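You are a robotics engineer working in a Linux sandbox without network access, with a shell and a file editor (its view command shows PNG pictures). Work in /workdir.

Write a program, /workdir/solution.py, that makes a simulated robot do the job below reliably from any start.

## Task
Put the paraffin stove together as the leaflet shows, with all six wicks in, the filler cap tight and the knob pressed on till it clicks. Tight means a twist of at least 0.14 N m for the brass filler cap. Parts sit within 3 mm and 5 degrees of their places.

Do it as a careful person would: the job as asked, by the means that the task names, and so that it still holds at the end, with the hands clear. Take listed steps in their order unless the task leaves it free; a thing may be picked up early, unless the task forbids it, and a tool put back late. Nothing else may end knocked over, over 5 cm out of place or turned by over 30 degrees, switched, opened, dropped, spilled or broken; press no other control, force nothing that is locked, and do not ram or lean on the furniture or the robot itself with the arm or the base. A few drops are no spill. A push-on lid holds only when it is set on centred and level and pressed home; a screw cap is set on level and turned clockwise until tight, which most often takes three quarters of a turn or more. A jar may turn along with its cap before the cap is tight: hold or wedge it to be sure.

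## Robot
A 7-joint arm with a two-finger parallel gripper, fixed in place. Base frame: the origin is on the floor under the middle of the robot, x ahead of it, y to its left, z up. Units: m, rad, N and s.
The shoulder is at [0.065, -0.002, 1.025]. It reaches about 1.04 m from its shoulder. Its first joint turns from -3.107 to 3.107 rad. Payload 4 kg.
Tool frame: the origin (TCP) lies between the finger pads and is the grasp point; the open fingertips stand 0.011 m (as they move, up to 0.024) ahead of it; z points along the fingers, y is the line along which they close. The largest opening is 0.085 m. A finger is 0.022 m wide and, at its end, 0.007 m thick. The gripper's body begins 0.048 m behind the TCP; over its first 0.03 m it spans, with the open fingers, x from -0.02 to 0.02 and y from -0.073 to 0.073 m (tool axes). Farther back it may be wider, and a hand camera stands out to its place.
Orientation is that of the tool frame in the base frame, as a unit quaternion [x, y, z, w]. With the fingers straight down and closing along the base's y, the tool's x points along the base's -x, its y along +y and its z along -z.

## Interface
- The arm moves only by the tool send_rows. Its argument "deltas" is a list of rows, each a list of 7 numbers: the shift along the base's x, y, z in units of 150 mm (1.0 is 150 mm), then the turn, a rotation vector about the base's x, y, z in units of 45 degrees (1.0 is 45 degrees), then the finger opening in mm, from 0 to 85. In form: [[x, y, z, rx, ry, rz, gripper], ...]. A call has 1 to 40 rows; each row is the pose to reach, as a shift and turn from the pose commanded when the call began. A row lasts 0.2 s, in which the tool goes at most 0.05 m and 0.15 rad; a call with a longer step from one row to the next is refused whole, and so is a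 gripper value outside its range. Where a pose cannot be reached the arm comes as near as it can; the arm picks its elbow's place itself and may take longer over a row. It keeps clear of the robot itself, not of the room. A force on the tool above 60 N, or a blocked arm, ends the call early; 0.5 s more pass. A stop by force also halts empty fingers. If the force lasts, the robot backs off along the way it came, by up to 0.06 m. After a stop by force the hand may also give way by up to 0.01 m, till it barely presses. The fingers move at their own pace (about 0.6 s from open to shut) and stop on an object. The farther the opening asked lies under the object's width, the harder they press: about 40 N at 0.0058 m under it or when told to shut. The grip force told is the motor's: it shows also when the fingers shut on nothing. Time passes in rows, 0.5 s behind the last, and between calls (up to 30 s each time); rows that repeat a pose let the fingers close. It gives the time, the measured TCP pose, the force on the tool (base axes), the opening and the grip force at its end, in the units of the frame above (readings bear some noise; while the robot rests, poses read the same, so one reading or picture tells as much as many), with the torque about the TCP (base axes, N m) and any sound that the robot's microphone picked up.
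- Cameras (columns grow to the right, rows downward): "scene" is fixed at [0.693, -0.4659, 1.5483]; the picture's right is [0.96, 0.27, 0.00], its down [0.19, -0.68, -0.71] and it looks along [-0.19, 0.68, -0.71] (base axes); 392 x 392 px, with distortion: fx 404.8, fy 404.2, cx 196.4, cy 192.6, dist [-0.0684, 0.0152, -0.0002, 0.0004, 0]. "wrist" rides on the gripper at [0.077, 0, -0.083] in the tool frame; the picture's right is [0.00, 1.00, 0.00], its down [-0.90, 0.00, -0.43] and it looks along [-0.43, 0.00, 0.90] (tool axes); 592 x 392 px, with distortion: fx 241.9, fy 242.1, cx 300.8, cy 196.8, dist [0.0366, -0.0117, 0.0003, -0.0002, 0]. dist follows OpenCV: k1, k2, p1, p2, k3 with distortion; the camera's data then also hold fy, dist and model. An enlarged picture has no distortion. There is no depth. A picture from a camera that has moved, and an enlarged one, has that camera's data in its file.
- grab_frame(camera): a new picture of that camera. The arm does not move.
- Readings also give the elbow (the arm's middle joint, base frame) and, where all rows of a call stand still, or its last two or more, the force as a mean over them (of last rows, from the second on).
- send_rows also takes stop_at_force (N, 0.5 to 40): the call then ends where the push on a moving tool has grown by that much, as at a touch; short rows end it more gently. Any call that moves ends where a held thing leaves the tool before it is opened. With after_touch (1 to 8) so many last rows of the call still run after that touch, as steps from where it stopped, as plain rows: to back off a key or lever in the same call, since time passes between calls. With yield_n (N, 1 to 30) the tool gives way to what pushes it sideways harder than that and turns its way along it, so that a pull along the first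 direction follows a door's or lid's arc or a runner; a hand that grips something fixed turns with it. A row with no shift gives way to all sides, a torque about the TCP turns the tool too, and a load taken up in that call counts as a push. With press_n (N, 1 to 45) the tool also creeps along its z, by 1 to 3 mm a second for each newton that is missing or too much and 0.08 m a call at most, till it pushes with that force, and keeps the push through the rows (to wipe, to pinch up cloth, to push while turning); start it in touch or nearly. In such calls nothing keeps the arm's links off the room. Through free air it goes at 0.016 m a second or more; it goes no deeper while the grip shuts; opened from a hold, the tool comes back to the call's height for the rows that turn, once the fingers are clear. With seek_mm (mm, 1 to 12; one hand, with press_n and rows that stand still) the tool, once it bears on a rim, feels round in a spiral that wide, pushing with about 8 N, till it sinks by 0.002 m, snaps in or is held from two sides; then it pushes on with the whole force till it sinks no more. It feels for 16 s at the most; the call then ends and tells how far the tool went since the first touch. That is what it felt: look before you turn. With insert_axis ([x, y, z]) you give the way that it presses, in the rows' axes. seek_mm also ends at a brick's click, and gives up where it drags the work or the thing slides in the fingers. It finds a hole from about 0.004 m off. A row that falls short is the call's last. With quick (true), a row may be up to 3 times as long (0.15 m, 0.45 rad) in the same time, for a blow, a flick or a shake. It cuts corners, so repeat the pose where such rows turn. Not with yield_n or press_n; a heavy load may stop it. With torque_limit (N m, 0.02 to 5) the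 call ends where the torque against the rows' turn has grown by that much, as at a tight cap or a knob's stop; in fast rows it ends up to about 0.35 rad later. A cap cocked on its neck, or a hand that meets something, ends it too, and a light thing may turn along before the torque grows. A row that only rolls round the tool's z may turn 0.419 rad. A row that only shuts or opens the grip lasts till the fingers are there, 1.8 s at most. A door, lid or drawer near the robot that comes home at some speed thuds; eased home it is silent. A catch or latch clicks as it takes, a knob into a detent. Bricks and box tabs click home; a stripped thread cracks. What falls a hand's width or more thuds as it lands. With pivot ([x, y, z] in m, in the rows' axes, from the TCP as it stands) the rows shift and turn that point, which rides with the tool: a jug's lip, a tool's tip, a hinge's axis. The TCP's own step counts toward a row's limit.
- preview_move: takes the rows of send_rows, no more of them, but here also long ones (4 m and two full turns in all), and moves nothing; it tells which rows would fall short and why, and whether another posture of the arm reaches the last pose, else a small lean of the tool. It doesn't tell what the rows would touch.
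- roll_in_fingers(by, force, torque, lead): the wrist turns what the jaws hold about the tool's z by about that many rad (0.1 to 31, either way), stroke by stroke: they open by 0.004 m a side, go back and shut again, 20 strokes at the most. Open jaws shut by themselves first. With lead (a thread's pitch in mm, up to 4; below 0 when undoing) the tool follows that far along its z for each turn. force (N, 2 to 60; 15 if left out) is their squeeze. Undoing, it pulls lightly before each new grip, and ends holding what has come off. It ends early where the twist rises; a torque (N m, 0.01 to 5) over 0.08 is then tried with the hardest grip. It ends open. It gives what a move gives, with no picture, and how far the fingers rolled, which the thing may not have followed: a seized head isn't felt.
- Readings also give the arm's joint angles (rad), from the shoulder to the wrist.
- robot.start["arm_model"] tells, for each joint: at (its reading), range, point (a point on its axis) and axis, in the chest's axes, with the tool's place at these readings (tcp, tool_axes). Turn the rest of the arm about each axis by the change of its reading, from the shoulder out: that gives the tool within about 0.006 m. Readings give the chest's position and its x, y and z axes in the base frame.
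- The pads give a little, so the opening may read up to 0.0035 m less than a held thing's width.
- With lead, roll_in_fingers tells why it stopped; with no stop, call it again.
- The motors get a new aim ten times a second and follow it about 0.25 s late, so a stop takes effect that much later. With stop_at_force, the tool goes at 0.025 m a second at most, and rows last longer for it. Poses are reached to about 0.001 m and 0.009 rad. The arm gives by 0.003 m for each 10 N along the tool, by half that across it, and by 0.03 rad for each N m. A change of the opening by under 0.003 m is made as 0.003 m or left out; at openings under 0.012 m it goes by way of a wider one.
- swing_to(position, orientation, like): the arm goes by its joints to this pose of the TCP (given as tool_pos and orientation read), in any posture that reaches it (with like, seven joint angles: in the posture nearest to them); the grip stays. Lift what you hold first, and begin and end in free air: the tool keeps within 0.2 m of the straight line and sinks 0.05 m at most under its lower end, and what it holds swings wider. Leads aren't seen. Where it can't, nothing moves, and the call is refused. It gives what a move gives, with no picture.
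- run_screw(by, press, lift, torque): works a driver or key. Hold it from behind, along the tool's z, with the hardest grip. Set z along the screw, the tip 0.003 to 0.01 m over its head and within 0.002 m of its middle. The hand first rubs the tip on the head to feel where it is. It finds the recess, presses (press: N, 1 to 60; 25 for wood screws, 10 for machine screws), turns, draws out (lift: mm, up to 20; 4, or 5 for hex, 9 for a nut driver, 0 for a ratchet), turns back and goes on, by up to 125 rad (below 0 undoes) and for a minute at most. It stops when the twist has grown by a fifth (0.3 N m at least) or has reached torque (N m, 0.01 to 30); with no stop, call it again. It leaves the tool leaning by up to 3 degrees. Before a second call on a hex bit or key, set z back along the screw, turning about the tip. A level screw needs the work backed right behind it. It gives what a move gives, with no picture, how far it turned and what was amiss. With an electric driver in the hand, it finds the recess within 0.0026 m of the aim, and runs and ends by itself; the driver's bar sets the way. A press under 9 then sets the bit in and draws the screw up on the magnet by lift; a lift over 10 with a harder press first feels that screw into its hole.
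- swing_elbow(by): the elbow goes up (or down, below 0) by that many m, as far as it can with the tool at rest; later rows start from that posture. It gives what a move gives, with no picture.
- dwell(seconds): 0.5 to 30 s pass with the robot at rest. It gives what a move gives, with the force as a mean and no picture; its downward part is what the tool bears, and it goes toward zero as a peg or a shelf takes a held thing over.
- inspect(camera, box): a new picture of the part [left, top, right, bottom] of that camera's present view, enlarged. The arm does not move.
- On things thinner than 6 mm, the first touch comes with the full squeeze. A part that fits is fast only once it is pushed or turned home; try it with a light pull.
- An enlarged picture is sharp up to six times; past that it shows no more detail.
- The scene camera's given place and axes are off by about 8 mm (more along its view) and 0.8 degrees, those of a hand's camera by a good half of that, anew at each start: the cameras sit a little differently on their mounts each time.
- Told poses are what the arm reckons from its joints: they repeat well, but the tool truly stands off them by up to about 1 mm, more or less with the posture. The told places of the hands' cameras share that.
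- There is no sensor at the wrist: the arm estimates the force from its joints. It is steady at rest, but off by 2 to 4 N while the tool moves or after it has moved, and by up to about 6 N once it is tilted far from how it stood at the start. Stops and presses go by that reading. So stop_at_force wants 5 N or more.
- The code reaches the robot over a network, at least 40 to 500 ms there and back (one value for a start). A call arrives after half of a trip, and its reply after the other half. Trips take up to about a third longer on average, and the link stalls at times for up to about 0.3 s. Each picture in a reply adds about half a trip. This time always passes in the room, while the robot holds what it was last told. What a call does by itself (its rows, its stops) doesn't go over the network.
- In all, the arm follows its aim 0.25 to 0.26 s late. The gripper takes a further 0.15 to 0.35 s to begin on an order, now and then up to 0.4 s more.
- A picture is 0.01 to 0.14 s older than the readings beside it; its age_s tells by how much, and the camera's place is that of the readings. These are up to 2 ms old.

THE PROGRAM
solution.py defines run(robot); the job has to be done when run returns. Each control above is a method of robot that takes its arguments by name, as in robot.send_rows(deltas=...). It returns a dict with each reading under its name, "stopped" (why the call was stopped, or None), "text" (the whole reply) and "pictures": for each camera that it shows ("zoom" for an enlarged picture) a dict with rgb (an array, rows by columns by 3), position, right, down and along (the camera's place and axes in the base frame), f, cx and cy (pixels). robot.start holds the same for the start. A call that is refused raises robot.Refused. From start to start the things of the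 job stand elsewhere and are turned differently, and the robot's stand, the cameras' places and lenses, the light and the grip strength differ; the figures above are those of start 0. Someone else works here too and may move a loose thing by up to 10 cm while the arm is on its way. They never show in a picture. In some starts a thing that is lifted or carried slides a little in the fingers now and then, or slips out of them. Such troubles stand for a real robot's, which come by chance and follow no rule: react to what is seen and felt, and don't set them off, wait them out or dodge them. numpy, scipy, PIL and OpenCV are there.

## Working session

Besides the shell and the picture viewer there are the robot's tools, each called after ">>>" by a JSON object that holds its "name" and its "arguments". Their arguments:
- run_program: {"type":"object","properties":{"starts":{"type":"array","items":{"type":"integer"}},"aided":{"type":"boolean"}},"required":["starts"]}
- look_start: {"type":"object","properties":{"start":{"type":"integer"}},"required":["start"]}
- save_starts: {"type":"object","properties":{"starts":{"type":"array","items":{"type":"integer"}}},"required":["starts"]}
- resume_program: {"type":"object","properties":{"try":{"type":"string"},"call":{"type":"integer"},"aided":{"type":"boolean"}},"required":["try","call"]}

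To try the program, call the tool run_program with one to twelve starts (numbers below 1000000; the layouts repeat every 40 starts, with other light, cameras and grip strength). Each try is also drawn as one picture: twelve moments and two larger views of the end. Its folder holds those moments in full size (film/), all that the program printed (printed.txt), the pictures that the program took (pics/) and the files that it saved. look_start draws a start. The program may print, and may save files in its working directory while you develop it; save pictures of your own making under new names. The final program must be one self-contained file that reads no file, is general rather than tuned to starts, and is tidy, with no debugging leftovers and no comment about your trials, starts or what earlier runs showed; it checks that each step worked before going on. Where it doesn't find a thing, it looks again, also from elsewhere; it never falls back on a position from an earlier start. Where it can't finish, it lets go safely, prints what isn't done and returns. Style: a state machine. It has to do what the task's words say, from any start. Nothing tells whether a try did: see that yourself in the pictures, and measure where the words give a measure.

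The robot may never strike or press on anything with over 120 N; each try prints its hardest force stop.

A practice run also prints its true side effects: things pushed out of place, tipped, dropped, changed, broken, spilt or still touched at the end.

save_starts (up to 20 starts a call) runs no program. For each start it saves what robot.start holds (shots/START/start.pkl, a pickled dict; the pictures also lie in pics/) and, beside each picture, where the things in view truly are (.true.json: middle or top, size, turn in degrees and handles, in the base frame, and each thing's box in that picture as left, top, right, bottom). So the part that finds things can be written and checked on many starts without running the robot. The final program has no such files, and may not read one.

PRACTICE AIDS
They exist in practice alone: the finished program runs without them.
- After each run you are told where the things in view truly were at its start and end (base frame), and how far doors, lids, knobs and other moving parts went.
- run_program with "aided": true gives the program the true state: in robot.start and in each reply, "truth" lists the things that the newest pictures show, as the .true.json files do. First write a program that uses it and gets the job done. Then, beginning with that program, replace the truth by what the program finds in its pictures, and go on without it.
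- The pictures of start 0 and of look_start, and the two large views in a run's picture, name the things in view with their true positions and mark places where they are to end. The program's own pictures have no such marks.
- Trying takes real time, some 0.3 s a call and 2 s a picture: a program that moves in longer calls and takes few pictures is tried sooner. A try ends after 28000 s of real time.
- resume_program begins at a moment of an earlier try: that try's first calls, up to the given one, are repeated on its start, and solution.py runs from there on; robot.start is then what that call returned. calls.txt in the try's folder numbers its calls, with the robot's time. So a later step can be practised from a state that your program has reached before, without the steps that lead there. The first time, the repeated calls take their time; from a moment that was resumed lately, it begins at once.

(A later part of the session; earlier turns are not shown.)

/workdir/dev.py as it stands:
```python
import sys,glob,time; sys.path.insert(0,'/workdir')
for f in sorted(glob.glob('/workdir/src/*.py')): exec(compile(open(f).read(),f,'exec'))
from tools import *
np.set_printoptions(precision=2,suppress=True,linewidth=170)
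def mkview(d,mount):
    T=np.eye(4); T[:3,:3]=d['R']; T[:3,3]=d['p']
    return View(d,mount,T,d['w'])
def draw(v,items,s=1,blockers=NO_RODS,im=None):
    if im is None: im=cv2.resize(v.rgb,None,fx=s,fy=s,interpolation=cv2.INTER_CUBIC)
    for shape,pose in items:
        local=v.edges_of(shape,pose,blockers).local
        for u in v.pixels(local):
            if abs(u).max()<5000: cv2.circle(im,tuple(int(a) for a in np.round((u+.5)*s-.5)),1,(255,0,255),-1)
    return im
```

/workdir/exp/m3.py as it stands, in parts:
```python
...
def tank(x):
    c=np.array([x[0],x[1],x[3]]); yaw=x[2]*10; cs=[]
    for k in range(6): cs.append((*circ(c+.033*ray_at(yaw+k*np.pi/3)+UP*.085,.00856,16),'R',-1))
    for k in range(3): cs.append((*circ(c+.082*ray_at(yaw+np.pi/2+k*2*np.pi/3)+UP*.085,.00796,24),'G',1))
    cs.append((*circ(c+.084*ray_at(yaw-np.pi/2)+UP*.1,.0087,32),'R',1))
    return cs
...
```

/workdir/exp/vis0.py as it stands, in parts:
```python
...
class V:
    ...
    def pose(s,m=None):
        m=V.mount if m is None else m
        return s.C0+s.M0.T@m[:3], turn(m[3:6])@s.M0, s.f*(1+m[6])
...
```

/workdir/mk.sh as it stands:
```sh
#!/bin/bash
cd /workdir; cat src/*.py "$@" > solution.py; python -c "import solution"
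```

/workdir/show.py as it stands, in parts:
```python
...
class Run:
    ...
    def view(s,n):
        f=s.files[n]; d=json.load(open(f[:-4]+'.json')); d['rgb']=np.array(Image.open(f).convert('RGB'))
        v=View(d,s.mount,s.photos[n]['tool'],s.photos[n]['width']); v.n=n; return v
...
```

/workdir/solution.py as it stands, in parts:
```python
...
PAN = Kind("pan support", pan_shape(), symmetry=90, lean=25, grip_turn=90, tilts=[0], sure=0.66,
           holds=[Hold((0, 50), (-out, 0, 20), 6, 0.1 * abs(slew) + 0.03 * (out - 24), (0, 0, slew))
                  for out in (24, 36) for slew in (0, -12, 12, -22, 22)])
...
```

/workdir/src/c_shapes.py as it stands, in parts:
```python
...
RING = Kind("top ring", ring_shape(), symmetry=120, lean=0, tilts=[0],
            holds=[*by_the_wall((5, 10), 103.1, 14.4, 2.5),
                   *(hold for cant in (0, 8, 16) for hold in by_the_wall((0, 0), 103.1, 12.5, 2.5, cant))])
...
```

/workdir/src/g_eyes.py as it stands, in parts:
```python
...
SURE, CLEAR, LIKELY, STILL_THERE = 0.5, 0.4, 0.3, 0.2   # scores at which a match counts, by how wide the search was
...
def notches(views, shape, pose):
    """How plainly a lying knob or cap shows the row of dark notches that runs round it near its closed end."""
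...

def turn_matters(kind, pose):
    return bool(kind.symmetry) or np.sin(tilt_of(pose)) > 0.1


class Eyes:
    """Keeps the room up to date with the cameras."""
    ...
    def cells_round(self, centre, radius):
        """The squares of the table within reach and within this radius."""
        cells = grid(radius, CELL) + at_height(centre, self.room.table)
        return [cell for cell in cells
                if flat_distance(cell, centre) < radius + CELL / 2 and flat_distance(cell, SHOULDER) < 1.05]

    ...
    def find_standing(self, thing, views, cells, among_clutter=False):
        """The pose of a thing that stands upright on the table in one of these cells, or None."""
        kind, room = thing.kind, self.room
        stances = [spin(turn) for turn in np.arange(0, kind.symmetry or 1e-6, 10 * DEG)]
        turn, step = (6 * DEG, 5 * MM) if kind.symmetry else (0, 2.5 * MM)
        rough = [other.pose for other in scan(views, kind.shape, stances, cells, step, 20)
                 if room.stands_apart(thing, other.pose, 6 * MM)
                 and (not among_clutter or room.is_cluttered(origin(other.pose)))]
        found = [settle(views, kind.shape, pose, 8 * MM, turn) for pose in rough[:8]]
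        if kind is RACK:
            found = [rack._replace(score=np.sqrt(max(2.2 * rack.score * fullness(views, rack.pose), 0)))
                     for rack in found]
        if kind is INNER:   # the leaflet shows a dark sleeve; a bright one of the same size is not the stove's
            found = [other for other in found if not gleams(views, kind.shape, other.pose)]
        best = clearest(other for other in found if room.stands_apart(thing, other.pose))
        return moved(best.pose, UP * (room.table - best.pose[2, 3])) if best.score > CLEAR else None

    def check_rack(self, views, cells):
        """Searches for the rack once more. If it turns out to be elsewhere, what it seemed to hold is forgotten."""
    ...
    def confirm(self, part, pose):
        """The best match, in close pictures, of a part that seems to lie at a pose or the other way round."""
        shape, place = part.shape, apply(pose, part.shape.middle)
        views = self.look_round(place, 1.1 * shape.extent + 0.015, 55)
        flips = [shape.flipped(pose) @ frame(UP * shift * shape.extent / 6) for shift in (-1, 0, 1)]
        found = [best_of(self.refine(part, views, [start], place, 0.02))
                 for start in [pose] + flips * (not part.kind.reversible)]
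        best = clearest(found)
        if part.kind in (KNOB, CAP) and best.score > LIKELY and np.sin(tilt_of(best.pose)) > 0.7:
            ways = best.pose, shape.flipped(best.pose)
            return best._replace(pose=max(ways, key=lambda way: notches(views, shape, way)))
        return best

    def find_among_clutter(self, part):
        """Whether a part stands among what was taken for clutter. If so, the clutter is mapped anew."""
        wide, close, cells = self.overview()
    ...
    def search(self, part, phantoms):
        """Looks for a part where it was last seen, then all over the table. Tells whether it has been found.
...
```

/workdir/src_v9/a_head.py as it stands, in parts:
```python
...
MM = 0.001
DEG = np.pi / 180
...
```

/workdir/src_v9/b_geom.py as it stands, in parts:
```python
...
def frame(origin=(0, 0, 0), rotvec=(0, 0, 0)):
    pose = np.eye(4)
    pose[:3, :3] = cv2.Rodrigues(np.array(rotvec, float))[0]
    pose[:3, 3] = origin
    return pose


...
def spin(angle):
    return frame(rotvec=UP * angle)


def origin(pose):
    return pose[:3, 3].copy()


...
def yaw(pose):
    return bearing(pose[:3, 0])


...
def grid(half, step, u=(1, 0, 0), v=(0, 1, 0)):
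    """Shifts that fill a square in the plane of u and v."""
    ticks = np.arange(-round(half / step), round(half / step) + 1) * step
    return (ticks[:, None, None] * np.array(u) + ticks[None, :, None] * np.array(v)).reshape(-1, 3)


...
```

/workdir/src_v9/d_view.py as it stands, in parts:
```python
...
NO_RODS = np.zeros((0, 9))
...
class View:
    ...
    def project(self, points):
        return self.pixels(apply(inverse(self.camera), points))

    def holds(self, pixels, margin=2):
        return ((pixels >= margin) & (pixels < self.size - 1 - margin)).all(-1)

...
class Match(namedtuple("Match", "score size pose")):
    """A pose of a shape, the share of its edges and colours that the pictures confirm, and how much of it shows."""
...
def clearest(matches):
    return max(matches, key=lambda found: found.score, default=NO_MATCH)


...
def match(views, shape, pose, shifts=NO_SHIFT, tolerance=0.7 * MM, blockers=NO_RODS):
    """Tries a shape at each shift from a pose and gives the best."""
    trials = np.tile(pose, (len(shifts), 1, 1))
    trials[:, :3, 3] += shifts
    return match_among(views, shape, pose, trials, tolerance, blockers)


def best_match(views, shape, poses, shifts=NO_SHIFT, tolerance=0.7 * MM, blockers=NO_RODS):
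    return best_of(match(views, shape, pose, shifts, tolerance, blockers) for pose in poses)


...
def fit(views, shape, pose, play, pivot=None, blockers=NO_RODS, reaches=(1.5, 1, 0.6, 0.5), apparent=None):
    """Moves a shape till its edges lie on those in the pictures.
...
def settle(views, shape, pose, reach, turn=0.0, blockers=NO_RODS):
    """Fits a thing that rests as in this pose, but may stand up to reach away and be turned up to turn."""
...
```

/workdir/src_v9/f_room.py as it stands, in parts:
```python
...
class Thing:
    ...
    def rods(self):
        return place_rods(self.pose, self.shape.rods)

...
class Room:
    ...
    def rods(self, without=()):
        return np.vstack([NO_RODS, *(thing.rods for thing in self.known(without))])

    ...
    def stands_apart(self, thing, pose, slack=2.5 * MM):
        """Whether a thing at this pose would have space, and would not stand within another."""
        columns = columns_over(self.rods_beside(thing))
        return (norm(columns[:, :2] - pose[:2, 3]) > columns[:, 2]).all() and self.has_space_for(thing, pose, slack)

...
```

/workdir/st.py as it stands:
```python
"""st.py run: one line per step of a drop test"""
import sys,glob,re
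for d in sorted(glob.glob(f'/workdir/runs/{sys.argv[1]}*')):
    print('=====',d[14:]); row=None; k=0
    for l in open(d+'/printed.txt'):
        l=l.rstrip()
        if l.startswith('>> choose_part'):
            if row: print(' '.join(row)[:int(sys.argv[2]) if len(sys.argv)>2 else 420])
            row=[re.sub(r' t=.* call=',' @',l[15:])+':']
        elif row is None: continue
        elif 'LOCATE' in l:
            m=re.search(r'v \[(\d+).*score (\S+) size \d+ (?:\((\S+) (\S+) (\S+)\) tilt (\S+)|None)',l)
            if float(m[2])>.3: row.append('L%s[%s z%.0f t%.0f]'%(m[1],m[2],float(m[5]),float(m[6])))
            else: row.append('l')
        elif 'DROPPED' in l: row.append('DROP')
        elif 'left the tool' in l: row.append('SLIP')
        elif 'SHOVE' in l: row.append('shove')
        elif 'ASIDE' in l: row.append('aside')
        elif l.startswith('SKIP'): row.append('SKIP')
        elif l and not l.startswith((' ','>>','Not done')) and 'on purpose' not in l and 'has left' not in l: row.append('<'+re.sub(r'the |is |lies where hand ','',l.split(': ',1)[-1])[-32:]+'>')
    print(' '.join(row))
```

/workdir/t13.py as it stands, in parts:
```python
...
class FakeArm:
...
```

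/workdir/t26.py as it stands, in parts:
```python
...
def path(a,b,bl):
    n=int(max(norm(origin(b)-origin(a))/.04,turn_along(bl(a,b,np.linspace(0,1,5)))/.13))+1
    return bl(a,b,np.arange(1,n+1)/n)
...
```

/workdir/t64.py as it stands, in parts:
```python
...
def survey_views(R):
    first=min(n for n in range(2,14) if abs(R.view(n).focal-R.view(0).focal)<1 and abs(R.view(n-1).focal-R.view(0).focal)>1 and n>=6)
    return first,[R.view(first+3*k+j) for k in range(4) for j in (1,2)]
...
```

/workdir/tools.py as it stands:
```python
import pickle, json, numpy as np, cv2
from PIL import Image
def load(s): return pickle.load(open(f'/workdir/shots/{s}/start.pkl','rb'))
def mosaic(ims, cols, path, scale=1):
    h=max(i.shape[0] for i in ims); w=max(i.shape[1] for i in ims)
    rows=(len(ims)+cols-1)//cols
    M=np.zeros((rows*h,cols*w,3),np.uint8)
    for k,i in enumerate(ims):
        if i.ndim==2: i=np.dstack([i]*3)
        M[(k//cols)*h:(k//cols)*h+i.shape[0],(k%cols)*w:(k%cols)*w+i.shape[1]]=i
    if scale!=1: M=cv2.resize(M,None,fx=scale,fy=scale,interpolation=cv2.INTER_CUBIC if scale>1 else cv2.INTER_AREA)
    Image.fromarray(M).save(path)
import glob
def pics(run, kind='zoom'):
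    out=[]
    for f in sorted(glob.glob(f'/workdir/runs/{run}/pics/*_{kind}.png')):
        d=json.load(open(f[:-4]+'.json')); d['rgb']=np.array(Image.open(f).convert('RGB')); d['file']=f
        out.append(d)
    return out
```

>>> {"name": "run_program", "arguments": {"starts": [215,206,218], "aided": true}}

```text
start 215: the program ran to its end; ended at 860 s after 488 calls; force stops 0; side effects: none; picture: runs/033_start215/film.png
truly, at the start (base frame, m): stove tank middle [0.548, 0.392, 0.79], turned -45.0 degrees; cotton wick middle [0.246, 0.535, 0.772], turned -55.0 degrees; cotton wick middle [0.27, 0.501, 0.772], turned -55.0 degrees; cotton wick middle [0.295, 0.466, 0.772], turned -55.0 degrees; cotton wick middle [0.319, 0.432, 0.772], turned -55.0 degrees; cotton wick middle [0.343, 0.398, 0.772], turned -55.0 degrees; cotton wick middle [0.282, 0.56, 0.772], turned -55.0 degrees; stove leg middle [0.331, 0.492, 0.818], turned -55.0 degrees; stove leg middle [0.355, 0.457, 0.818], turned -55.0 degrees; stove leg middle [0.379, 0.423, 0.818], turned -55.0 degrees; inner burner sleeve middle [0.631, 0.104, 0.77], turned -55.0 degrees; outer burner sleeve middle [0.568, 0.172, 0.775], turned 134.0 degrees; green chimney middle [0.419, 0.589, 0.787], turned -53.0 degrees; black top ring middle [0.762, 0.23, 0.748], turned -132.0 degrees; pan support middle [0.317, 0.755, 0.755], turned 170.0 degrees; brass filler cap middle [0.692, 0.053, 0.748], turned -26.0 degrees
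truly, at the end (base frame, m): stove tank middle [0.547, 0.393, 0.79], turned -45.0 degrees; cotton wick middle [0.515, 0.384, 0.822], turned -90.0 degrees; cotton wick middle [0.523, 0.416, 0.822], turned -75.0 degrees; cotton wick middle [0.57, 0.369, 0.822], turned -91.0 degrees; cotton wick middle [0.555, 0.425, 0.822], turned -75.0 degrees; cotton wick middle [0.579, 0.401, 0.822], turned -15.0 degrees; cotton wick middle [0.538, 0.361, 0.822], turned -75.0 degrees; stove leg middle [0.568, 0.313, 0.868], turned -15.0 degrees; stove leg middle [0.468, 0.414, 0.868], turned -120.0 degrees; stove leg middle [0.605, 0.45, 0.868], turned -75.0 degrees; inner burner sleeve middle [0.547, 0.393, 0.855], turned -11.0 degrees; outer burner sleeve middle [0.548, 0.393, 0.86], turned 149.0 degrees; green chimney middle [0.547, 0.393, 0.872], turned -70.0 degrees; black top ring middle [0.547, 0.393, 0.938], turned -45.0 degrees; pan support middle [0.547, 0.394, 0.941], turned 135.0 degrees; brass filler cap middle [0.487, 0.333, 0.837], turned 19.0 degrees

start 206: the program ran to its end; ended at 1126 s after 590 calls; force stops 0; side effects: none; picture: runs/033_start206/film.png
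truly, at the start (base frame, m): stove tank middle [0.442, 0.357, 0.79], turned -45.0 degrees; cotton wick middle [0.094, 0.504, 0.772], turned -47.0 degrees; cotton wick middle [0.123, 0.473, 0.772], turned -47.0 degrees; cotton wick middle [0.152, 0.442, 0.772], turned -47.0 degrees; cotton wick middle [0.18, 0.412, 0.772], turned -47.0 degrees; cotton wick middle [0.209, 0.381, 0.772], turned -47.0 degrees; cotton wick middle [0.127, 0.534, 0.772], turned -47.0 degrees; stove leg middle [0.184, 0.472, 0.818], turned -47.0 degrees; stove leg middle [0.212, 0.442, 0.818], turned -47.0 degrees; stove leg middle [0.241, 0.411, 0.818], turned -47.0 degrees; inner burner sleeve middle [0.552, 0.071, 0.77], turned -117.0 degrees; outer burner sleeve middle [0.478, 0.16, 0.775], turned -45.0 degrees; green chimney middle [0.308, 0.509, 0.787], turned 45.0 degrees; black top ring middle [0.672, 0.163, 0.748], turned -45.0 degrees; pan support middle [0.208, 0.652, 0.755], turned -54.0 degrees; brass filler cap middle [0.634, -0.066, 0.748], turned 97.0 degrees
truly, at the end (base frame, m): stove tank middle [0.443, 0.356, 0.79], turned -47.0 degrees; cotton wick middle [0.41, 0.348, 0.822], turned -62.0 degrees; cotton wick middle [0.42, 0.38, 0.822], turned -62.0 degrees; cotton wick middle [0.465, 0.331, 0.822], turned -62.0 degrees; cotton wick middle [0.452, 0.387, 0.822], turned -32.0 degrees; cotton wick middle [0.475, 0.363, 0.822], turned -17.0 degrees; cotton wick middle [0.433, 0.325, 0.822], turned -93.0 degrees; stove leg middle [0.461, 0.276, 0.868], turned -32.0 degrees; stove leg middle [0.364, 0.38, 0.868], turned -123.0 degrees; stove leg middle [0.503, 0.411, 0.868], turned -77.0 degrees; inner burner sleeve middle [0.443, 0.356, 0.855], turned -89.0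 degrees; outer burner sleeve middle [0.443, 0.356, 0.86], turned -21.0 degrees; green chimney middle [0.443, 0.356, 0.872], turned 27.0 degrees; black top ring middle [0.442, 0.357, 0.938], turned -47.0 degrees; pan support middle [0.442, 0.357, 0.941], turned -47.0 degrees; brass filler cap middle [0.381, 0.299, 0.837], turned 111.0 degrees

start 218: the program ran to its end; ended at 1074 s after 547 calls; force stops 0; side effects: none; picture: runs/033_start218/film.png
truly, at the start (base frame, m): stove tank middle [0.565, 0.344, 0.79], turned -47.0 degrees; cotton wick middle [0.252, 0.428, 0.772], turned -45.0 degrees; cotton wick middle [0.282, 0.398, 0.772], turned -45.0 degrees; cotton wick middle [0.312, 0.368, 0.772], turned -45.0 degrees; cotton wick middle [0.342, 0.339, 0.772], turned -45.0 degrees; cotton wick middle [0.254, 0.489, 0.772], turned -45.0 degrees; stove leg middle [0.313, 0.429, 0.818], turned -45.0 degrees; stove leg middle [0.343, 0.4, 0.818], turned -45.0 degrees; stove leg middle [0.373, 0.37, 0.818], turned -45.0 degrees; inner burner sleeve middle [0.755, -0.073, 0.77], turned -52.0 degrees; outer burner sleeve middle [0.576, 0.113, 0.775], turned -42.0 degrees; green chimney middle [0.412, 0.501, 0.787], turned 129.0 degrees; black top ring middle [0.773, 0.144, 0.748], turned -47.0 degrees; pan support middle [0.297, 0.662, 0.755], turned -12.0 degrees; brass filler cap middle [0.66, 0.023, 0.748], turned -173.0 degrees; red wick knob middle [0.889, 0.045, 0.749], turned -57.0 degrees
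truly, at the end (base frame, m): stove tank middle [0.566, 0.342, 0.79], turned -48.0 degrees; cotton wick middle [0.533, 0.336, 0.822], turned -93.0 degrees; cotton wick middle [0.576, 0.373, 0.822], turned -78.0 degrees; cotton wick middle [0.598, 0.349, 0.822], turned -79.0 degrees; cotton wick middle [0.555, 0.31, 0.822], turned -94.0 degrees; stove leg middle [0.582, 0.262, 0.868], turned -19.0 degrees; stove leg middle [0.488, 0.368, 0.868], turned -123.0 degrees; stove leg middle [0.627, 0.396, 0.868], turned -79.0 degrees; inner burner sleeve middle [0.566, 0.342, 0.855], turned -98.0 degrees; outer burner sleeve middle [0.565, 0.343, 0.86], turned -15.0 degrees; green chimney middle [0.565, 0.342, 0.872], turned 110.0 degrees; black top ring middle [0.565, 0.342, 0.938], turned -49.0 degrees; pan support middle [0.565, 0.343, 0.941], turned -49.0 degrees; brass filler cap middle [0.503, 0.286, 0.837], turned -159.0 degrees; red wick knob middle [0.645, 0.315, 0.837], turned -31.0 degrees; leaflet middle [0.708, 0.523, 0.873], turned -45.0 degrees
```

```bash
cd /workdir && python st.py 033 2>&1 | cut -c1-200 | grep -v -E '@[0-9]+:$'; grep -h -E "HIDING|AMONG" runs/033_start*/printed.txt; diff -r src src_v9 | head -50
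```

```text
===== 033_start206
filler cap @100: L67[0.81 z-0 t0]
outer sleeve @312: <rs did not close on outer sleeve> L158[0.71 z0 t0]
top ring @451: aside L251[0.86 z0 t0]
 @589: <The stove complete.>
===== 033_start215
pan support @438: L225[0.86 z-0 t0]
 @487: <The stove complete.>
===== 033_start218
filler cap @104: SLIP L60[0.76 z-0 t0]
inner sleeve @308: SLIP L147[0.70 z23 t90]
outer sleeve @362: L173[0.62 z0 t0]
 @546: <The stove complete.>
HIDING filler cap
      AMONG CLUTTER (634.4 -64.9 0.0) tilt 0.0 dir 0 yaw 0.0
HIDING pan support
      AMONG CLUTTER (316.7 757.5 0.0) tilt 0.0 dir 0 yaw 79.5
HIDING outer sleeve
      AMONG CLUTTER (574.6 112.5 0.0) tilt 0.0 dir 0 yaw 0.0
diff -r src/c_shapes.py src_v9/c_shapes.py
318c318
< PAN = Kind("pan support", pan_shape(), symmetry=90, lean=25, grip_turn=90, tilts=[0], sure=0.66,
---
> PAN = Kind("pan support", pan_shape(), symmetry=90, lean=25, grip_turn=90, tilts=[0],
diff -r src/g_eyes.py src_v9/g_eyes.py
350,351c350
<         Phantoms are places where it seemed to be but was not. Till there is one, a fair match near its last place
<         is worth a try, unless it lies among the clutter.
---
>         Phantoms are places where it seemed to be but was not. Till there is one, a fair match is worth a try.
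353c352
<         room, sure, examined, best, near = self.room, part.kind.sure, [], NO_MATCH, []
---
>         room, sure, examined, best = self.room, part.kind.sure, [], NO_MATCH
356,359c355,359
<             near = [at_height(part.last_seen, room.table)] * 2
<             places.sort(key=lambda place: norm(place - near[0]))
<         for number, place in enumerate(near + places):
<             if best.score > sure:
---
>             last = at_height(part.last_seen, room.table)
>             places = [last, last] + sorted(places, key=lambda place: norm(place - last))
>         for number, place in enumerate(places):
>             enough = CLEAR if number == 2 and not phantoms else sure
>             if best.score > enough:
361,365c361,362
<             if number == len(near):
<                 if best.score > CLEAR and not phantoms and not room.is_cluttered(apply(best.pose, part.shape.middle)):
<                     break
<                 if part.kind not in (WICK, LEG) and self.find_among_clutter(part):
<                     return True
---
>             if number == 2 and part.kind not in (WICK, LEG) and self.find_among_clutter(part):
>                 return True
```

```bash
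cd /workdir && python - <<'E'
L=open('runs/033_start206/printed.txt').read().split('\n')
i=[k for k,l in enumerate(L) if 'call=312' in l][0]
for l in L[i:i+16]: print(l[:200])
print('...')
i=[k for k,l in enumerate(L) if 'call=451' in l][0]
for l in L[i:i+62]: print(l[:200])
E
```

```text
>> choose_part outer sleeve t=572 cpu=215 call=312
>> approach outer sleeve t=572 cpu=215 call=312
      grip cost 1.56 (10, 1, 0, 0) rel -1 pitch 10 roll 0 crowd 0.0 open 14 (479.0 160.7 0.0) tilt 0.0 dir 0 yaw 0.0
      measure_loose v [152] score 0.60 (478.5 160.3 -0.1) tilt 0.0 dir 0 yaw 0.0 | T-e [-0.  -0.3 -0.2] tilt 0 yaw -45.0
      measure_loose v [153] score 0.60 (478.5 160.2 -0.1) tilt 0.0 dir 0 yaw 0.0 | T-e [-0.1 -0.2 -0.2] tilt 0 yaw -45.0
>> take_hold outer sleeve t=582 cpu=221 call=316
take_hold: the fingers did not close on the outer sleeve
>> recover outer sleeve t=588 cpu=221 call=319
>> search outer sleeve t=594 cpu=221 call=322
      measure_stove v [154] scores 0.65 (443.1 356.7 0.0) tilt 0.0 dir 0 yaw -47.1 | T-e [ 0.1 -1.  -0.2] tilt 0 yaw -47.0
      locate v [155, 156, 157] candidates 2 cpu 237
      confirm v [158, 159, 160] LOCATE outer sleeve score 0.71 size 458 (513.7 211.6 0.2) tilt 0.0 dir -15 yaw -0.0 | T-e [-0.2 -0.6 -0.5] tilt 0 yaw -45.0
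>> approach outer sleeve t=650 cpu=239 call=342
      grip cost 1.55 (10, 1, 0, 0) rel -6 pitch 10 roll 0 crowd 0.0 open 14 (513.7 211.6 0.2) tilt 0.0 dir -15 yaw -0.0
      measure_loose v [161] score 0.60 (513.9 211.5 0.2) tilt 0.0 dir -15 yaw -0.0 | T-e [-0.4 -0.5 -0.4] tilt 0 yaw -45.0
      measure_loose v [162] score 0.60 (513.7 211.4 0.1) tilt 0.0 dir -15 yaw -0.0 | T-e [-0.2 -0.4 -0.3] tilt 0 yaw -45.0
...
>> choose_part top ring t=851 cpu=287 call=451
>> approach top ring t=851 cpu=287 call=451
      grip cost 0.09 (0, 3, np.float64(5.759586531581287), 0) rel -6 pitch 0 roll 0 crowd 0.0 open 14 (672.6 163.7 0.0) tilt 0.0 dir 0 yaw 30.2
      measure_loose v [211] score 0.63 (672.1 163.1 0.0) tilt 0.0 dir 0 yaw 30.2 | T-e [ 0.2  0.1 -0.6] tilt 0 yaw -45.0
      measure_loose v [212] score 0.59 (672.2 162.9 -0.0) tilt 0.0 dir 0 yaw 30.3 | T-e [ 0.1  0.3 -0.5] tilt 0 yaw -45.0
>> take_hold top ring t=858 cpu=288 call=455
>> carry top ring t=864 cpu=288 call=458
      setting cost 0.06 seat rel 11 pitch -0 roll -0 (443.5 356.4 190.0) tilt 0.0 dir 86 yaw 73.1
      measure_held v [213] 0.20/7 0.43/26 0.52/33  change [-5.2 -0.7 -2.5] 3.2deg w 2.8 | T-e [-0.2  0.  -0.3] tilt 1 yaw -40.0
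>> carry top ring t=871 cpu=291 call=461
      setting cost 0.05 seat rel 8 pitch -0 roll -1 (443.5 356.4 190.0) tilt 0.0 dir -91 yaw 73.1
      measure_held v [214] 0.23/10 0.45/28 0.51/32  change [-5.5 -0.7 -2.4] 3.4deg w 2.8 | T-e [0.2 0.3 0.3] tilt 1 yaw -40.0
>> line_up top ring t=881 cpu=294 call=464
      measure_held v [215] 0.23/10 0.47/28 0.55/34  change [-3.7 -3.7 -2.6] 3.2deg w 2.8 | T-e [-0.3 -0.4  0.5] tilt 0 yaw -2.0
      measure_stove v [216, 217] scores 0.50 (443.9 356.6 0.0) tilt 0.0 dir 0 yaw -47.1 | T-e [-0.6 -0.8 -0.2] tilt 0 yaw -47.0
      measure_held v [218] 0.21/8 0.51/32 0.55/35  change [-3.9 -3.8 -2.4] 3.3deg w 2.8 | T-e [-0.1  0.3 -0.2] tilt 0 yaw -2.0
      measure_stove v [219, 220] scores 0.58 (443.6 356.2 0.0) tilt 0.0 dir 0 yaw -47.1 | T-e [-0.4 -0.5 -0.2] tilt 0 yaw -47.0
      measure_held v [221] 0.19/6 0.51/32 0.50/32  change [-3.7 -3.7 -2.5] 3.2deg w 2.8 | T-e [-0.4 -0.4  0.1] tilt 0 yaw -3.0
      measure_stove v [222, 223] scores 0.57 (444.0 356.5 0.0) tilt 0.0 dir 0 yaw -47.1 | T-e [-0.7 -0.7 -0.2] tilt 0 yaw -47.0
>> lower top ring t=890 cpu=301 call=475
   !! stopped in row 4: TOUCH | None | F [-0.1 -0.2 -1.8] w 2.8 tcp [515.  281.2 969.6] q [ 0.6  0.6  0.2  1.3 -0.1  1.3  0.3] []
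   !! stopped in row 5: TOUCH | None | F [ 0.2 -0.8  1.2] w 2.8 tcp [515.6 282.2 967.2] q [ 0.6  0.6  0.2  1.3 -0.2  1.3  0.3] []
>> line_up top ring t=899 cpu=301 call=479
      measure_held v [224] 0.06/-3 0.49/28 0.49/29  change [-4.7 -4.1  1.7] 3.7deg w 2.8 | T-e [-0.3 -0.3 -0.2] tilt 3 yaw -1.0
      measure_stove v [225, 226] scores 0.58 (443.6 356.4 0.0) tilt 0.0 dir 0 yaw -47.1 | T-e [-0.4 -0.7 -0.2] tilt 0 yaw -47.0
>> carry top ring t=899 cpu=304 call=482
      setting cost 0.04 seat rel 7 pitch 1 roll 1 (443.6 356.4 190.0) tilt 0.0 dir 97 yaw 72.9
      measure_held v [227] 0.20/8 0.47/28 0.42/25  change [-4.1 -4.  -2. ] 3.4deg w 2.8 | T-e [-0.3 -0.4  0.4] tilt 1 yaw -2.0
>> carry top ring t=903 cpu=306 call=484
      setting cost 0.05 seat rel 8 pitch 1 roll -1 (443.6 356.4 190.0) tilt 0.0 dir 63 yaw 72.9
      measure_held v [228] 0.28/13 0.48/29 0.50/33  change [-4.  -4.  -2.3] 3.4deg w 2.8 | T-e [-0.6 -0.5  0.3] tilt 1 yaw -2.0
>> line_up top ring t=909 cpu=307 call=487
      measure_held v [229] 0.25/11 0.49/30 0.53/34  change [-4.3 -4.1 -2.4] 3.6deg w 2.8 | T-e [-1.   0.1  0.1] tilt 0 yaw -2.0
      measure_stove v [230, 231] scores 0.49 (443.9 356.3 0.0) tilt 0.0 dir 0 yaw -47.1 | T-e [-0.6 -0.5 -0.2] tilt 0 yaw -47.0
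      measure_held v [232] 0.17/5 0.50/31 0.50/32  change [-4.4 -4.3 -2.6] 3.7deg w 2.8 | T-e [-0.6 -0.   0. ] tilt 0 yaw -2.0
      measure_stove v [233, 234] scores 0.57 (443.7 356.3 0.0) tilt 0.0 dir 0 yaw -47.1 | T-e [-0.5 -0.5 -0.2] tilt 0 yaw -47.0
>> lower top ring t=914 cpu=313 call=494
   !! stopped in row 4: TOUCH | None | F [-0.8 -0.2  0.1] w 2.8 tcp [514.8 280.6 969. ] q [ 0.6  0.6  0.2  1.3 -0.1  1.3  0.3] []
   !! stopped in row 5: TOUCH | None | F [ 0.7 -1.1  1.9] w 2.8 tcp [515.1 281.5 966. ] q [ 0.6  0.6  0.2  1.3 -0.2  1.3  0.3] []
>> line_up top ring t=923 cpu=313 call=498
      measure_held v [235] 0.10/-0 0.45/25 0.47/28  change [-4.7 -4.   0.9] 4.1deg w 2.8 | T-e [-0.6 -1.   0.5] tilt 2 yaw -2.0
      measure_stove v [236, 237] scores 0.56 (443.7 356.6 0.0) tilt 0.0 dir 0 yaw -47.1 | T-e [-0.4 -0.8 -0.2] tilt 0 yaw -47.0
>> carry top ring t=923 cpu=315 call=501
      setting cost 0.04 seat rel 8 pitch 2 roll 0 (443.7 356.6 190.0) tilt 0.0 dir -40 yaw 72.9
      measure_held v [238] 0.18/6 0.51/32 0.55/35  change [-4.6 -4.4 -2.3] 4.1deg w 2.8 | T-e [-0.4 -0.4  0.1] tilt 1 yaw -2.0
>> carry top ring t=927 cpu=317 call=503
      setting cost 0.05 seat rel 7 pitch 2 roll -1 (443.7 356.6 190.0) tilt 0.0 dir 146 yaw 72.9
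      measure_held v [239] 0.20/8 0.50/31 0.51/33  change [-4.5 -4.4 -2.7] 4.2deg w 2.8 | T-e [-0.8 -0.3  0.5] tilt 1 yaw -2.0
>> line_up top ring t=933 cpu=318 call=506
      measure_held v [240] 0.19/6 0.48/29 0.52/34  change [-4.4 -4.3 -2.8] 4.0deg w 2.8 | T-e [-0.1 -0.5 -0.4] tilt 0 yaw -2.0
      measure_stove v [241, 242] scores 0.48 (443.7 356.6 0.0) tilt 0.0 dir 0 yaw -47.1 | T-e [-0.5 -0.9 -0.2] tilt 0 yaw -47.0
      measure_held v [243] 0.22/9 0.51/32 0.52/33  change [-4.8 -4.6 -2.7] 4.2deg w 2.8 | T-e [-0.4 -0.6  0.1] tilt 0 yaw -2.0
      measure_stove v [244, 245] scores 0.56 (443.5 356.3 0.0) tilt 0.0 dir 0 yaw -47.1 | T-e [-0.3 -0.6 -0.2] tilt 0 yaw -47.0
>> lower top ring t=938 cpu=324 call=513
   !! stopped in row 5: TOUCH | None | F [ 0.2 -0.7  0.6] w 2.4 tcp [514.6 280.9 967.7] q [ 0.6  0.6  0.2  1.3 -0.1  1.2  0.3] []
   !! stopped in row 4: TOUCH | None | F [-0.8 -1.6  3.4] w 2.4 tcp [514.5 280.9 966.1] q [ 0.6  0.6  0.2  1.3 -0.1  1.2  0.3] []
   !! stopped in row 4: TOUCH | None | F [-0.6 -0.9  3.3] w 2.8 tcp [515.2 280.6 965.7] q [ 0.6  0.6  0.2  1.3 -0.2  1.2  0.3] []
>> carry top ring t=947 cpu=324 call=517
      setting cost 4.51 ASIDE rel -42 pitch 2 roll -2 (642.6 168.3 0.0) tilt 0.0 dir -97 yaw -0.0
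      measure_held v [246] 0.19/6 0.49/30 0.51/33  change [-4.9 -4.7 -2.8] 5.3deg w 2.4 | T-e [-0.1 -0.1  0.4] tilt 2 yaw -1.0
>> set_down top ring t=958 cpu=327 call=521
>> search top ring t=974 cpu=327 call=525
```

```bash
cd /workdir && python - <<'E'
import re,glob,numpy as np
n=0
for f in sorted(glob.glob('runs/0[1-3]*_start*/printed.txt')):
    L=open(f).read().split('\n')
    i=[k for k,l in enumerate(L) if l.startswith('>> approach top ring')]
    if not i: continue
    for l in L[i[0]:i[0]+4]:
        m=re.search(r'measure_loose.*score ([\d.]+) .* yaw ([-\d.]+) \| T-e.*yaw ([-\d.]+)',l)
        if m:
            d=(float(m[2])-float(m[3])+60)%120-60; n+=1
            if abs(d)>2 or float(m[1])<0.7: print(f[5:18],m[1],m[2],m[3],'%.1f'%d)
            break
print(n)
E
ls runs/033_start206/pics | head -5; ls runs/033_start206/pics | wc -l; ls runs/031_start177; cat t73.py; sed -n 1,40p t58.py
```

```text
020_start0/pr 0.02 109.6 -44.0 33.6
020_start3/pr 0.56 75.0 -45.0 0.0
021_start5/pr 0.05 71.4 -45.0 -3.6
029_start99/p 0.01 77.1 -43.0 0.1
030_start161/ 0.55 77.8 -43.0 0.8
031_start166/ 0.65 75.0 -45.0 0.0
031_start177/ 0.67 74.8 -45.0 -0.2
032_start215/ 0.62 108.2 -132.0 0.2
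033_start206/ 0.63 30.2 -45.0 -44.8
78
000_scene.json
000_scene.png
000_wrist.json
000_wrist.png
002_scene.json
556
calls.txt
film.png
log.pkl
printed.txt
solution.py
from t64 import *
import dev
from multiprocessing import Pool
TN = {'knob':'red wick knob','filler cap':'brass filler cap','inner sleeve':'inner burner sleeve','outer sleeve':'outer burner sleeve','chimney':'green chimney','top ring':'black top ring','pan support':'pan support'}
def one(run):
    try: R=Run(run)
    except Exception as e: return None
    room,_=R.room([e for e in R.log if 'snap' in e][0]['snap'])
    old={t:t.pose for t in (room.rack,*room.parts)}
    for t in (room.rack,*room.parts): t.pose=None; t.base=None
    first,close=survey_views(R); E=Eyes(FakeArm(R),room)
    cells=[cell for cell in E.cells_round(room.tank.middle,0.7) if any(view.holds(view.project(cell),-40) for view in close)]
    kept=[]; c0=dev.clearest
    def c(ms):
        ms=list(ms); kept.append(ms); return c0(ms)
    dev.clearest=c; out={}
    for thing in sorted([*room.loose(), room.rack], key=lambda other: -other.shape.extent):
        if thing.kind not in (WICK,LEG):
            thing.pose=E.find_standing(thing,close,cells)
            tr=[t['centre'] for n in range(first,first+12) for t in R.truth(n,TN.get(thing.kind.name,'xx'))]
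            if not tr and old[thing] is not None: tr=[apply(old[thing],thing.shape.middle)]
            out[thing.kind.name]=(kept[-1],tr,thing.shape.middle)
    dev.clearest=c0
    return run,{k:([(m.score,m.size,apply(m.pose,mid)) for m in ms],tr) for k,(ms,tr,mid) in out.items()}
if __name__=='__main__':
    runs=[d.split('/')[-1] for p in sys.argv[2:] for d in sorted(glob.glob('runs/'+p+'*'))]
    with Pool(2) as P: res=P.map(one,runs,1)
    pickle.dump(res,open('tmp/'+sys.argv[1],'wb'))
from show import *
import t57, dev
KK=dev.KK=[300]
class FakeArm:
    def __init__(s,R): s.R=R; s.mount=R.mount; s.queue=[]; s.opening=.085
    def set_opening(s,o): pass
    def photo(s,*a):
        v=s.R.view(s.queue.pop(0)); s.tool=v.tool; s.width=v.width; return v
def recal(R):
    room,_=R.room([e for e in R.log if 'snap' in e][0]['snap'])
    arm=FakeArm(R); E=Eyes(arm,room); E.look_at=lambda *a,**k:None
    first=min(n for n in range(2,14) if abs(R.view(n).focal-R.view(0).focal)<1 and abs(R.view(n-1).focal-R.view(0).focal)>1 and n>=6)
    R.mount.offset=np.eye(4)
    new=abs(R.view(first-5).focal-R.view(0).focal)<1
    arm.queue=[first-5 if new else first-6]+list(range(first-4,first)); ok=E.calibrate()
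    return ok,(0,0),room,first,0
def stove_err(R,table):
    out=[]
    for e in [e for e in R.log if e['what']=='measure_stove' and len(e['views'])==2][::5]:
        room,part=R.room(e['snap']); dz=table-room.table; room.table=table
        for t in (room.tank,room.rack,*room.parts):
            if t.pose is not None: t.pose[2,3]+=dz
        E=Eyes(FakeArm(R),room); tr=R.truth(e['views'][0],'stove tank')
        if not tr: continue
        f=E.stove_near(room.tank.pose,[R.view(n) for n in e['views']],4*MM)
        d=(np.array(tr[0]['centre'])-apply(f.pose,TANK.shape.middle))*1e3
        if norm(d)<5: out.append([*d[:2],f.score])
    return np.array(out)
def held_score(R):
    out=[]
    for e in [e for e in R.log if e['what']=='measure_held'][::3]:
        room,part=R.room(e['snap']); v=R.view(e['views'][0]); pose=v.tool@e['args'][0]
        pads=v.tool@frame(UP*(fingertip(v.width)-GRIP_DEPTH),(0,-pitch_of(v.tool),0))
        out.append(fit([v],part.shape,pose,(1.5,0.2,1,1.5,2,1.5),pads).score)
    return np.mean(out)
if __name__=='__main__':
  KK[0]=float(sys.argv[2]); A=[]
  for d in sorted(glob.glob('runs/'+sys.argv[1]+'_start*')):
    run=d.split('/')[-1]
    try: R=Run(run)
```

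```bash
cd /workdir && sed -n 1,25p t64.py; cat dev.py | head -20; cat > t80.py <<'E'
from t64 import *
import dev, time
for run in sys.argv[1:]:
    R=Run(run)
    room,_=R.room([e for e in R.log if 'snap' in e][0]['snap'])
    first,close=survey_views(R)
    ring=[p for p in room.parts if p.kind is RING][0]
    print(run,'yaw',yaw(ring.pose)/DEG)
    p=frame(origin(ring.pose))
    print(' survey',' '.join('%d:%.2f'%(a,match(close,RING.shape,p@spin(a*DEG),grid(2*MM,MM),1.2*MM).score) for a in range(1,120,2) if a%6==3 or abs(a-75)<6))
    t0=time.time(); m=settle(close,RING.shape,ring.pose,3*MM,60*DEG); print(' full',m.score,yaw(m.pose)/DEG,time.time()-t0)
    for e in [e for e in R.log if e['what']=='measure_loose' and e['snap']['done']==14][:2]:
        v=[R.view(n) for n in e['views']]
        print(' loose',' '.join('%d:%.2f'%(a,match(v,RING.shape,p@spin(a*DEG),grid(2*MM,MM),1.2*MM).score) for a in range(1,120,2) if a%6==3 or abs(a-75)<6))
E
python t80.py 033_start206 033_start215 033_start218
```

```text
from t58 import *
def survey_views(R):
    first=min(n for n in range(2,14) if abs(R.view(n).focal-R.view(0).focal)<1 and abs(R.view(n-1).focal-R.view(0).focal)>1 and n>=6)
    return first,[R.view(first+3*k+j) for k in range(4) for j in (1,2)]
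if __name__=='__main__':
    R=Run(sys.argv[1]); room,_=R.room([e for e in R.log if 'snap' in e][0]['snap'])
    for t in (room.rack,*room.parts): t.pose=None; t.base=None
    first,close=survey_views(R); E=Eyes(FakeArm(R),room)
    cells=[cell for cell in E.cells_round(room.tank.middle,0.7) if any(view.holds(view.project(cell),-40) for view in close)]
    stances=[spin(turn) for turn in np.arange(0,np.pi,10*DEG)]
    rough=scan(close,RACK.shape,stances,cells,5*MM,20)
    for o in rough[:10]:
        f=settle(close,RACK.shape,o.pose,8*MM,6*DEG)
        print('%.2f/%.0f'%(o.score,o.merit),origin(o.pose)*1e3,round(yaw(o.pose)/DEG),room.has_space_for(room.rack,o.pose,6*MM),'-> %.2f/%.0f'%(f.score,f.merit),origin(f.pose)*1e3,round(yaw(f.pose)/DEG),'contents %.2f'%E.contents_of(f.pose,close))
    true=frame((.2328,.526,room.table),UP*-31*DEG); f=settle(close,RACK.shape,true,8*MM,6*DEG); print(f.score,f.merit,origin(f.pose),E.contents_of(f.pose,close))
    ims=[draw(v,[(RACK.shape,f.pose)]) for v in close[:4]]
    for im,v in zip(ims,close): im[COLOURS['wood'](*cv2.split(v.smooth))]//=2
    mosaic(ims,2,'/workdir/tmp/show.png',1)
import sys,glob,time; sys.path.insert(0,'/workdir')
for f in sorted(glob.glob('/workdir/src/*.py')): exec(compile(open(f).read(),f,'exec'))
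from tools import *
np.set_printoptions(precision=2,suppress=True,linewidth=170)
def mkview(d,mount):
    T=np.eye(4); T[:3,:3]=d['R']; T[:3,3]=d['p']
    return View(d,mount,T,d['w'])
def draw(v,items,s=1,blockers=NO_RODS,im=None):
    if im is None: im=cv2.resize(v.rgb,None,fx=s,fy=s,interpolation=cv2.INTER_CUBIC)
    for shape,pose in items:
        local=v.edges_of(shape,pose,blockers).local
        for u in v.pixels(local):
            if abs(u).max()<5000: cv2.circle(im,tuple(int(a) for a in np.round((u+.5)*s-.5)),1,(255,0,255),-1)
    return im
033_start206 yaw 30.185770257155845
 survey 3:0.67 9:0.68 15:0.69 21:0.68 27:0.69 33:0.68 39:0.67 45:0.68 51:0.67 57:0.66 63:0.69 69:0.69 71:0.66 73:0.71 75:0.89 77:0.73 79:0.65 81:0.68 87:0.66 93:0.68 99:0.67 105:0.68 111:0.68 117:0.68
 full 0.8396927566396429 75.03051416740976 1.9069197177886963
 loose 3:0.61 9:0.57 15:0.55 21:0.59 27:0.64 33:0.64 39:0.59 45:0.58 51:0.54 57:0.52 63:0.53 69:0.58 71:0.56 73:0.60 75:0.78 77:0.62 79:0.57 81:0.59 87:0.56 93:0.59 99:0.59 105:0.61 111:0.57 117:0.57
 loose 3:0.56 9:0.54 15:0.58 21:0.59 27:0.63 33:0.61 39:0.59 45:0.54 51:0.52 57:0.51 63:0.52 69:0.54 71:0.52 73:0.56 75:0.78 77:0.62 79:0.56 81:0.55 87:0.52 93:0.57 99:0.60 105:0.57 111:0.57 117:0.57
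033_start215 yaw 108.07073413781164
 survey 3:0.65 9:0.65 15:0.66 21:0.65 27:0.64 33:0.65 39:0.65 45:0.64 51:0.64 57:0.64 63:0.64 69:0.64 71:0.65 73:0.65 75:0.65 77:0.65 79:0.64 81:0.64 87:0.64 93:0.64 99:0.64 105:0.64 111:0.66 117:0.64
 full 0.8264873816622339 108.06970971177256 1.9412128925323486
 loose 3:0.53 9:0.51 15:0.52 21:0.55 27:0.56 33:0.58 39:0.58 45:0.56 51:0.62 57:0.60 63:0.55 69:0.54 71:0.58 73:0.58 75:0.57 77:0.58 79:0.57 81:0.56 87:0.59 93:0.59 99:0.62 105:0.59 111:0.55 117:0.58
 loose 3:0.60 9:0.55 15:0.59 21:0.54 27:0.54 33:0.58 39:0.64 45:0.60 51:0.58 57:0.57 63:0.56 69:0.61 71:0.58 73:0.58 75:0.58 77:0.58 79:0.60 81:0.58 87:0.59 93:0.60 99:0.59 105:0.56 111:0.57 117:0.55
033_start218 yaw 73.7133852712721
 survey 3:0.63 9:0.62 15:0.61 21:0.62 27:0.62 33:0.63 39:0.63 45:0.63 51:0.63 57:0.62 63:0.61 69:0.61 71:0.66 73:0.84 75:0.74 77:0.62 79:0.63 81:0.63 87:0.62 93:0.64 99:0.64 105:0.63 111:0.63 117:0.63
 full 0.7744745635242433 73.69029320091 1.8519697189331055
 loose 3:0.60 9:0.58 15:0.59 21:0.60 27:0.59 33:0.59 39:0.58 45:0.59 51:0.59 57:0.58 63:0.58 69:0.58 71:0.61 73:0.76 75:0.68 77:0.59 79:0.61 81:0.60 87:0.59 93:0.59 99:0.60 105:0.60 111:0.62 117:0.59
 loose 3:0.56 9:0.57 15:0.56 21:0.54 27:0.52 33:0.52 39:0.52 45:0.52 51:0.52 57:0.55 63:0.57 69:0.60 71:0.61 73:0.73 75:0.69 77:0.60 79:0.62 81:0.59 87:0.56 93:0.55 99:0.56 105:0.53 111:0.52 117:0.54
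```

```bash
cd /workdir && python - <<'E'
import sys; sys.path.insert(0,'/workdir'); from sub import sub
sub('g_','''def turn_matters(kind, pose):''','''def by_its_holes(views, ring, blockers=NO_RODS):
    """A match of the top ring at the turn that its three small holes tell."""
    spins = [ring.pose @ spin(angle) for angle in np.arange(0, RING.symmetry, DEG)]
    rough = best_match(views, RING.shape, spins, grid(MM, MM), MM, blockers)
    return clearest([ring, fit(views, RING.shape, rough.pose, (1, 1, 0.2, 0, 0, 1), blockers=blockers)])


def turn_matters(kind, pose):''')
sub('g_','''        best = clearest(other for other in found if room.stands_apart(thing, other.pose))
''','''        best = clearest(other for other in found if room.stands_apart(thing, other.pose))
        if kind is RING and best.score > LIKELY:
            best = by_its_holes(views, best)
''')
sub('g_','''            return best._replace(pose=max(ways, key=lambda way: notches(views, shape, way)))
        return best
''','''            return best._replace(pose=max(ways, key=lambda way: notches(views, shape, way)))
        if part.kind is RING and best.score > LIKELY:
            return by_its_holes(views, best, self.room.rods())
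        return best
''')
E
cat > t81.py <<'E'
from t64 import *
import dev, time
for run in sys.argv[1:]:
    R=Run(run)
    room,_=R.room([e for e in R.log if 'snap' in e][0]['snap'])
    first,close=survey_views(R)
    ring=[p for p in room.parts if p.kind is RING][0]; p0=ring.pose
    for t in (room.rack,*room.parts): t.pose=None; t.base=None
    E=Eyes(FakeArm(R),room)
    cells=[cell for cell in E.cells_round(room.tank.middle,0.7) if any(view.holds(view.project(cell),-40) for view in close)]
    p=E.find_standing(ring,close,cells); print(run,'survey was %.1f now %.1f'%(yaw(p0)/DEG%120,yaw(p)/DEG%120),origin(p)*1e3)
    for a in (13,37.5,71,100.3):
        t0=time.time(); m=by_its_holes(close,match(close,RING.shape,p@spin(a*DEG))); print('   from',a,'%.2f %.1f %.1fs'%(m.score,yaw(m.pose)/DEG%120,time.time()-t0))
    for e in [e for e in R.log if e['what']=='confirm' and e['snap']['done']==14]:
        room,part=R.room(e['snap']); v=[R.view(n) for n in e['views']]; r=Match(*e['result'])
        m=by_its_holes(v,match(v,RING.shape,r.pose@spin(.7)),room.rods()); print('   confirm %.2f %.1f -> %.2f %.1f'%(r.score,yaw(r.pose)/DEG%120,m.score,yaw(m.pose)/DEG%120))
E
python t81.py 033_start206 033_start215 033_start218
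```

```text
033_start206 survey was 30.2 now 75.2 [672.6  163.66 740.25]
   from 13 0.84 75.2 3.0s
   from 37.5 0.84 75.0 3.1s
   from 71 0.84 75.2 3.1s
   from 100.3 0.83 75.3 3.1s
   confirm 0.86 45.9 -> 0.86 45.9
033_start215 survey was 108.1 now 108.1 [761.07 232.29 740.54]
   from 13 0.83 108.0 3.0s
   from 37.5 0.83 108.1 3.0s
   from 71 0.83 108.0 3.0s
   from 100.3 0.83 108.1 3.2s
033_start218 survey was 73.7 now 73.7 [770.68 144.33 739.79]
   from 13 0.77 73.7 3.5s
   from 37.5 0.78 73.5 3.3s
   from 71 0.77 73.7 2.7s
   from 100.3 0.78 73.5 3.0s
```

```bash
cd /workdir && ./mk.sh && awk 'length>120' solution.py | wc -l && grep -n -i -E "truth|DEV|pickle|open\(|TODO|debug|start[0-9]" solution.py | head; python -m pyflakes solution.py 2>&1 | head; md5sum solution.py; wc -l solution.py; cp solution.py tmp/final_v1.py
```

```text
0
python3.13: No module named pyflakes
76aaae25b0f23300ece5700c2bc3fb7c  solution.py
2448 solution.py
```

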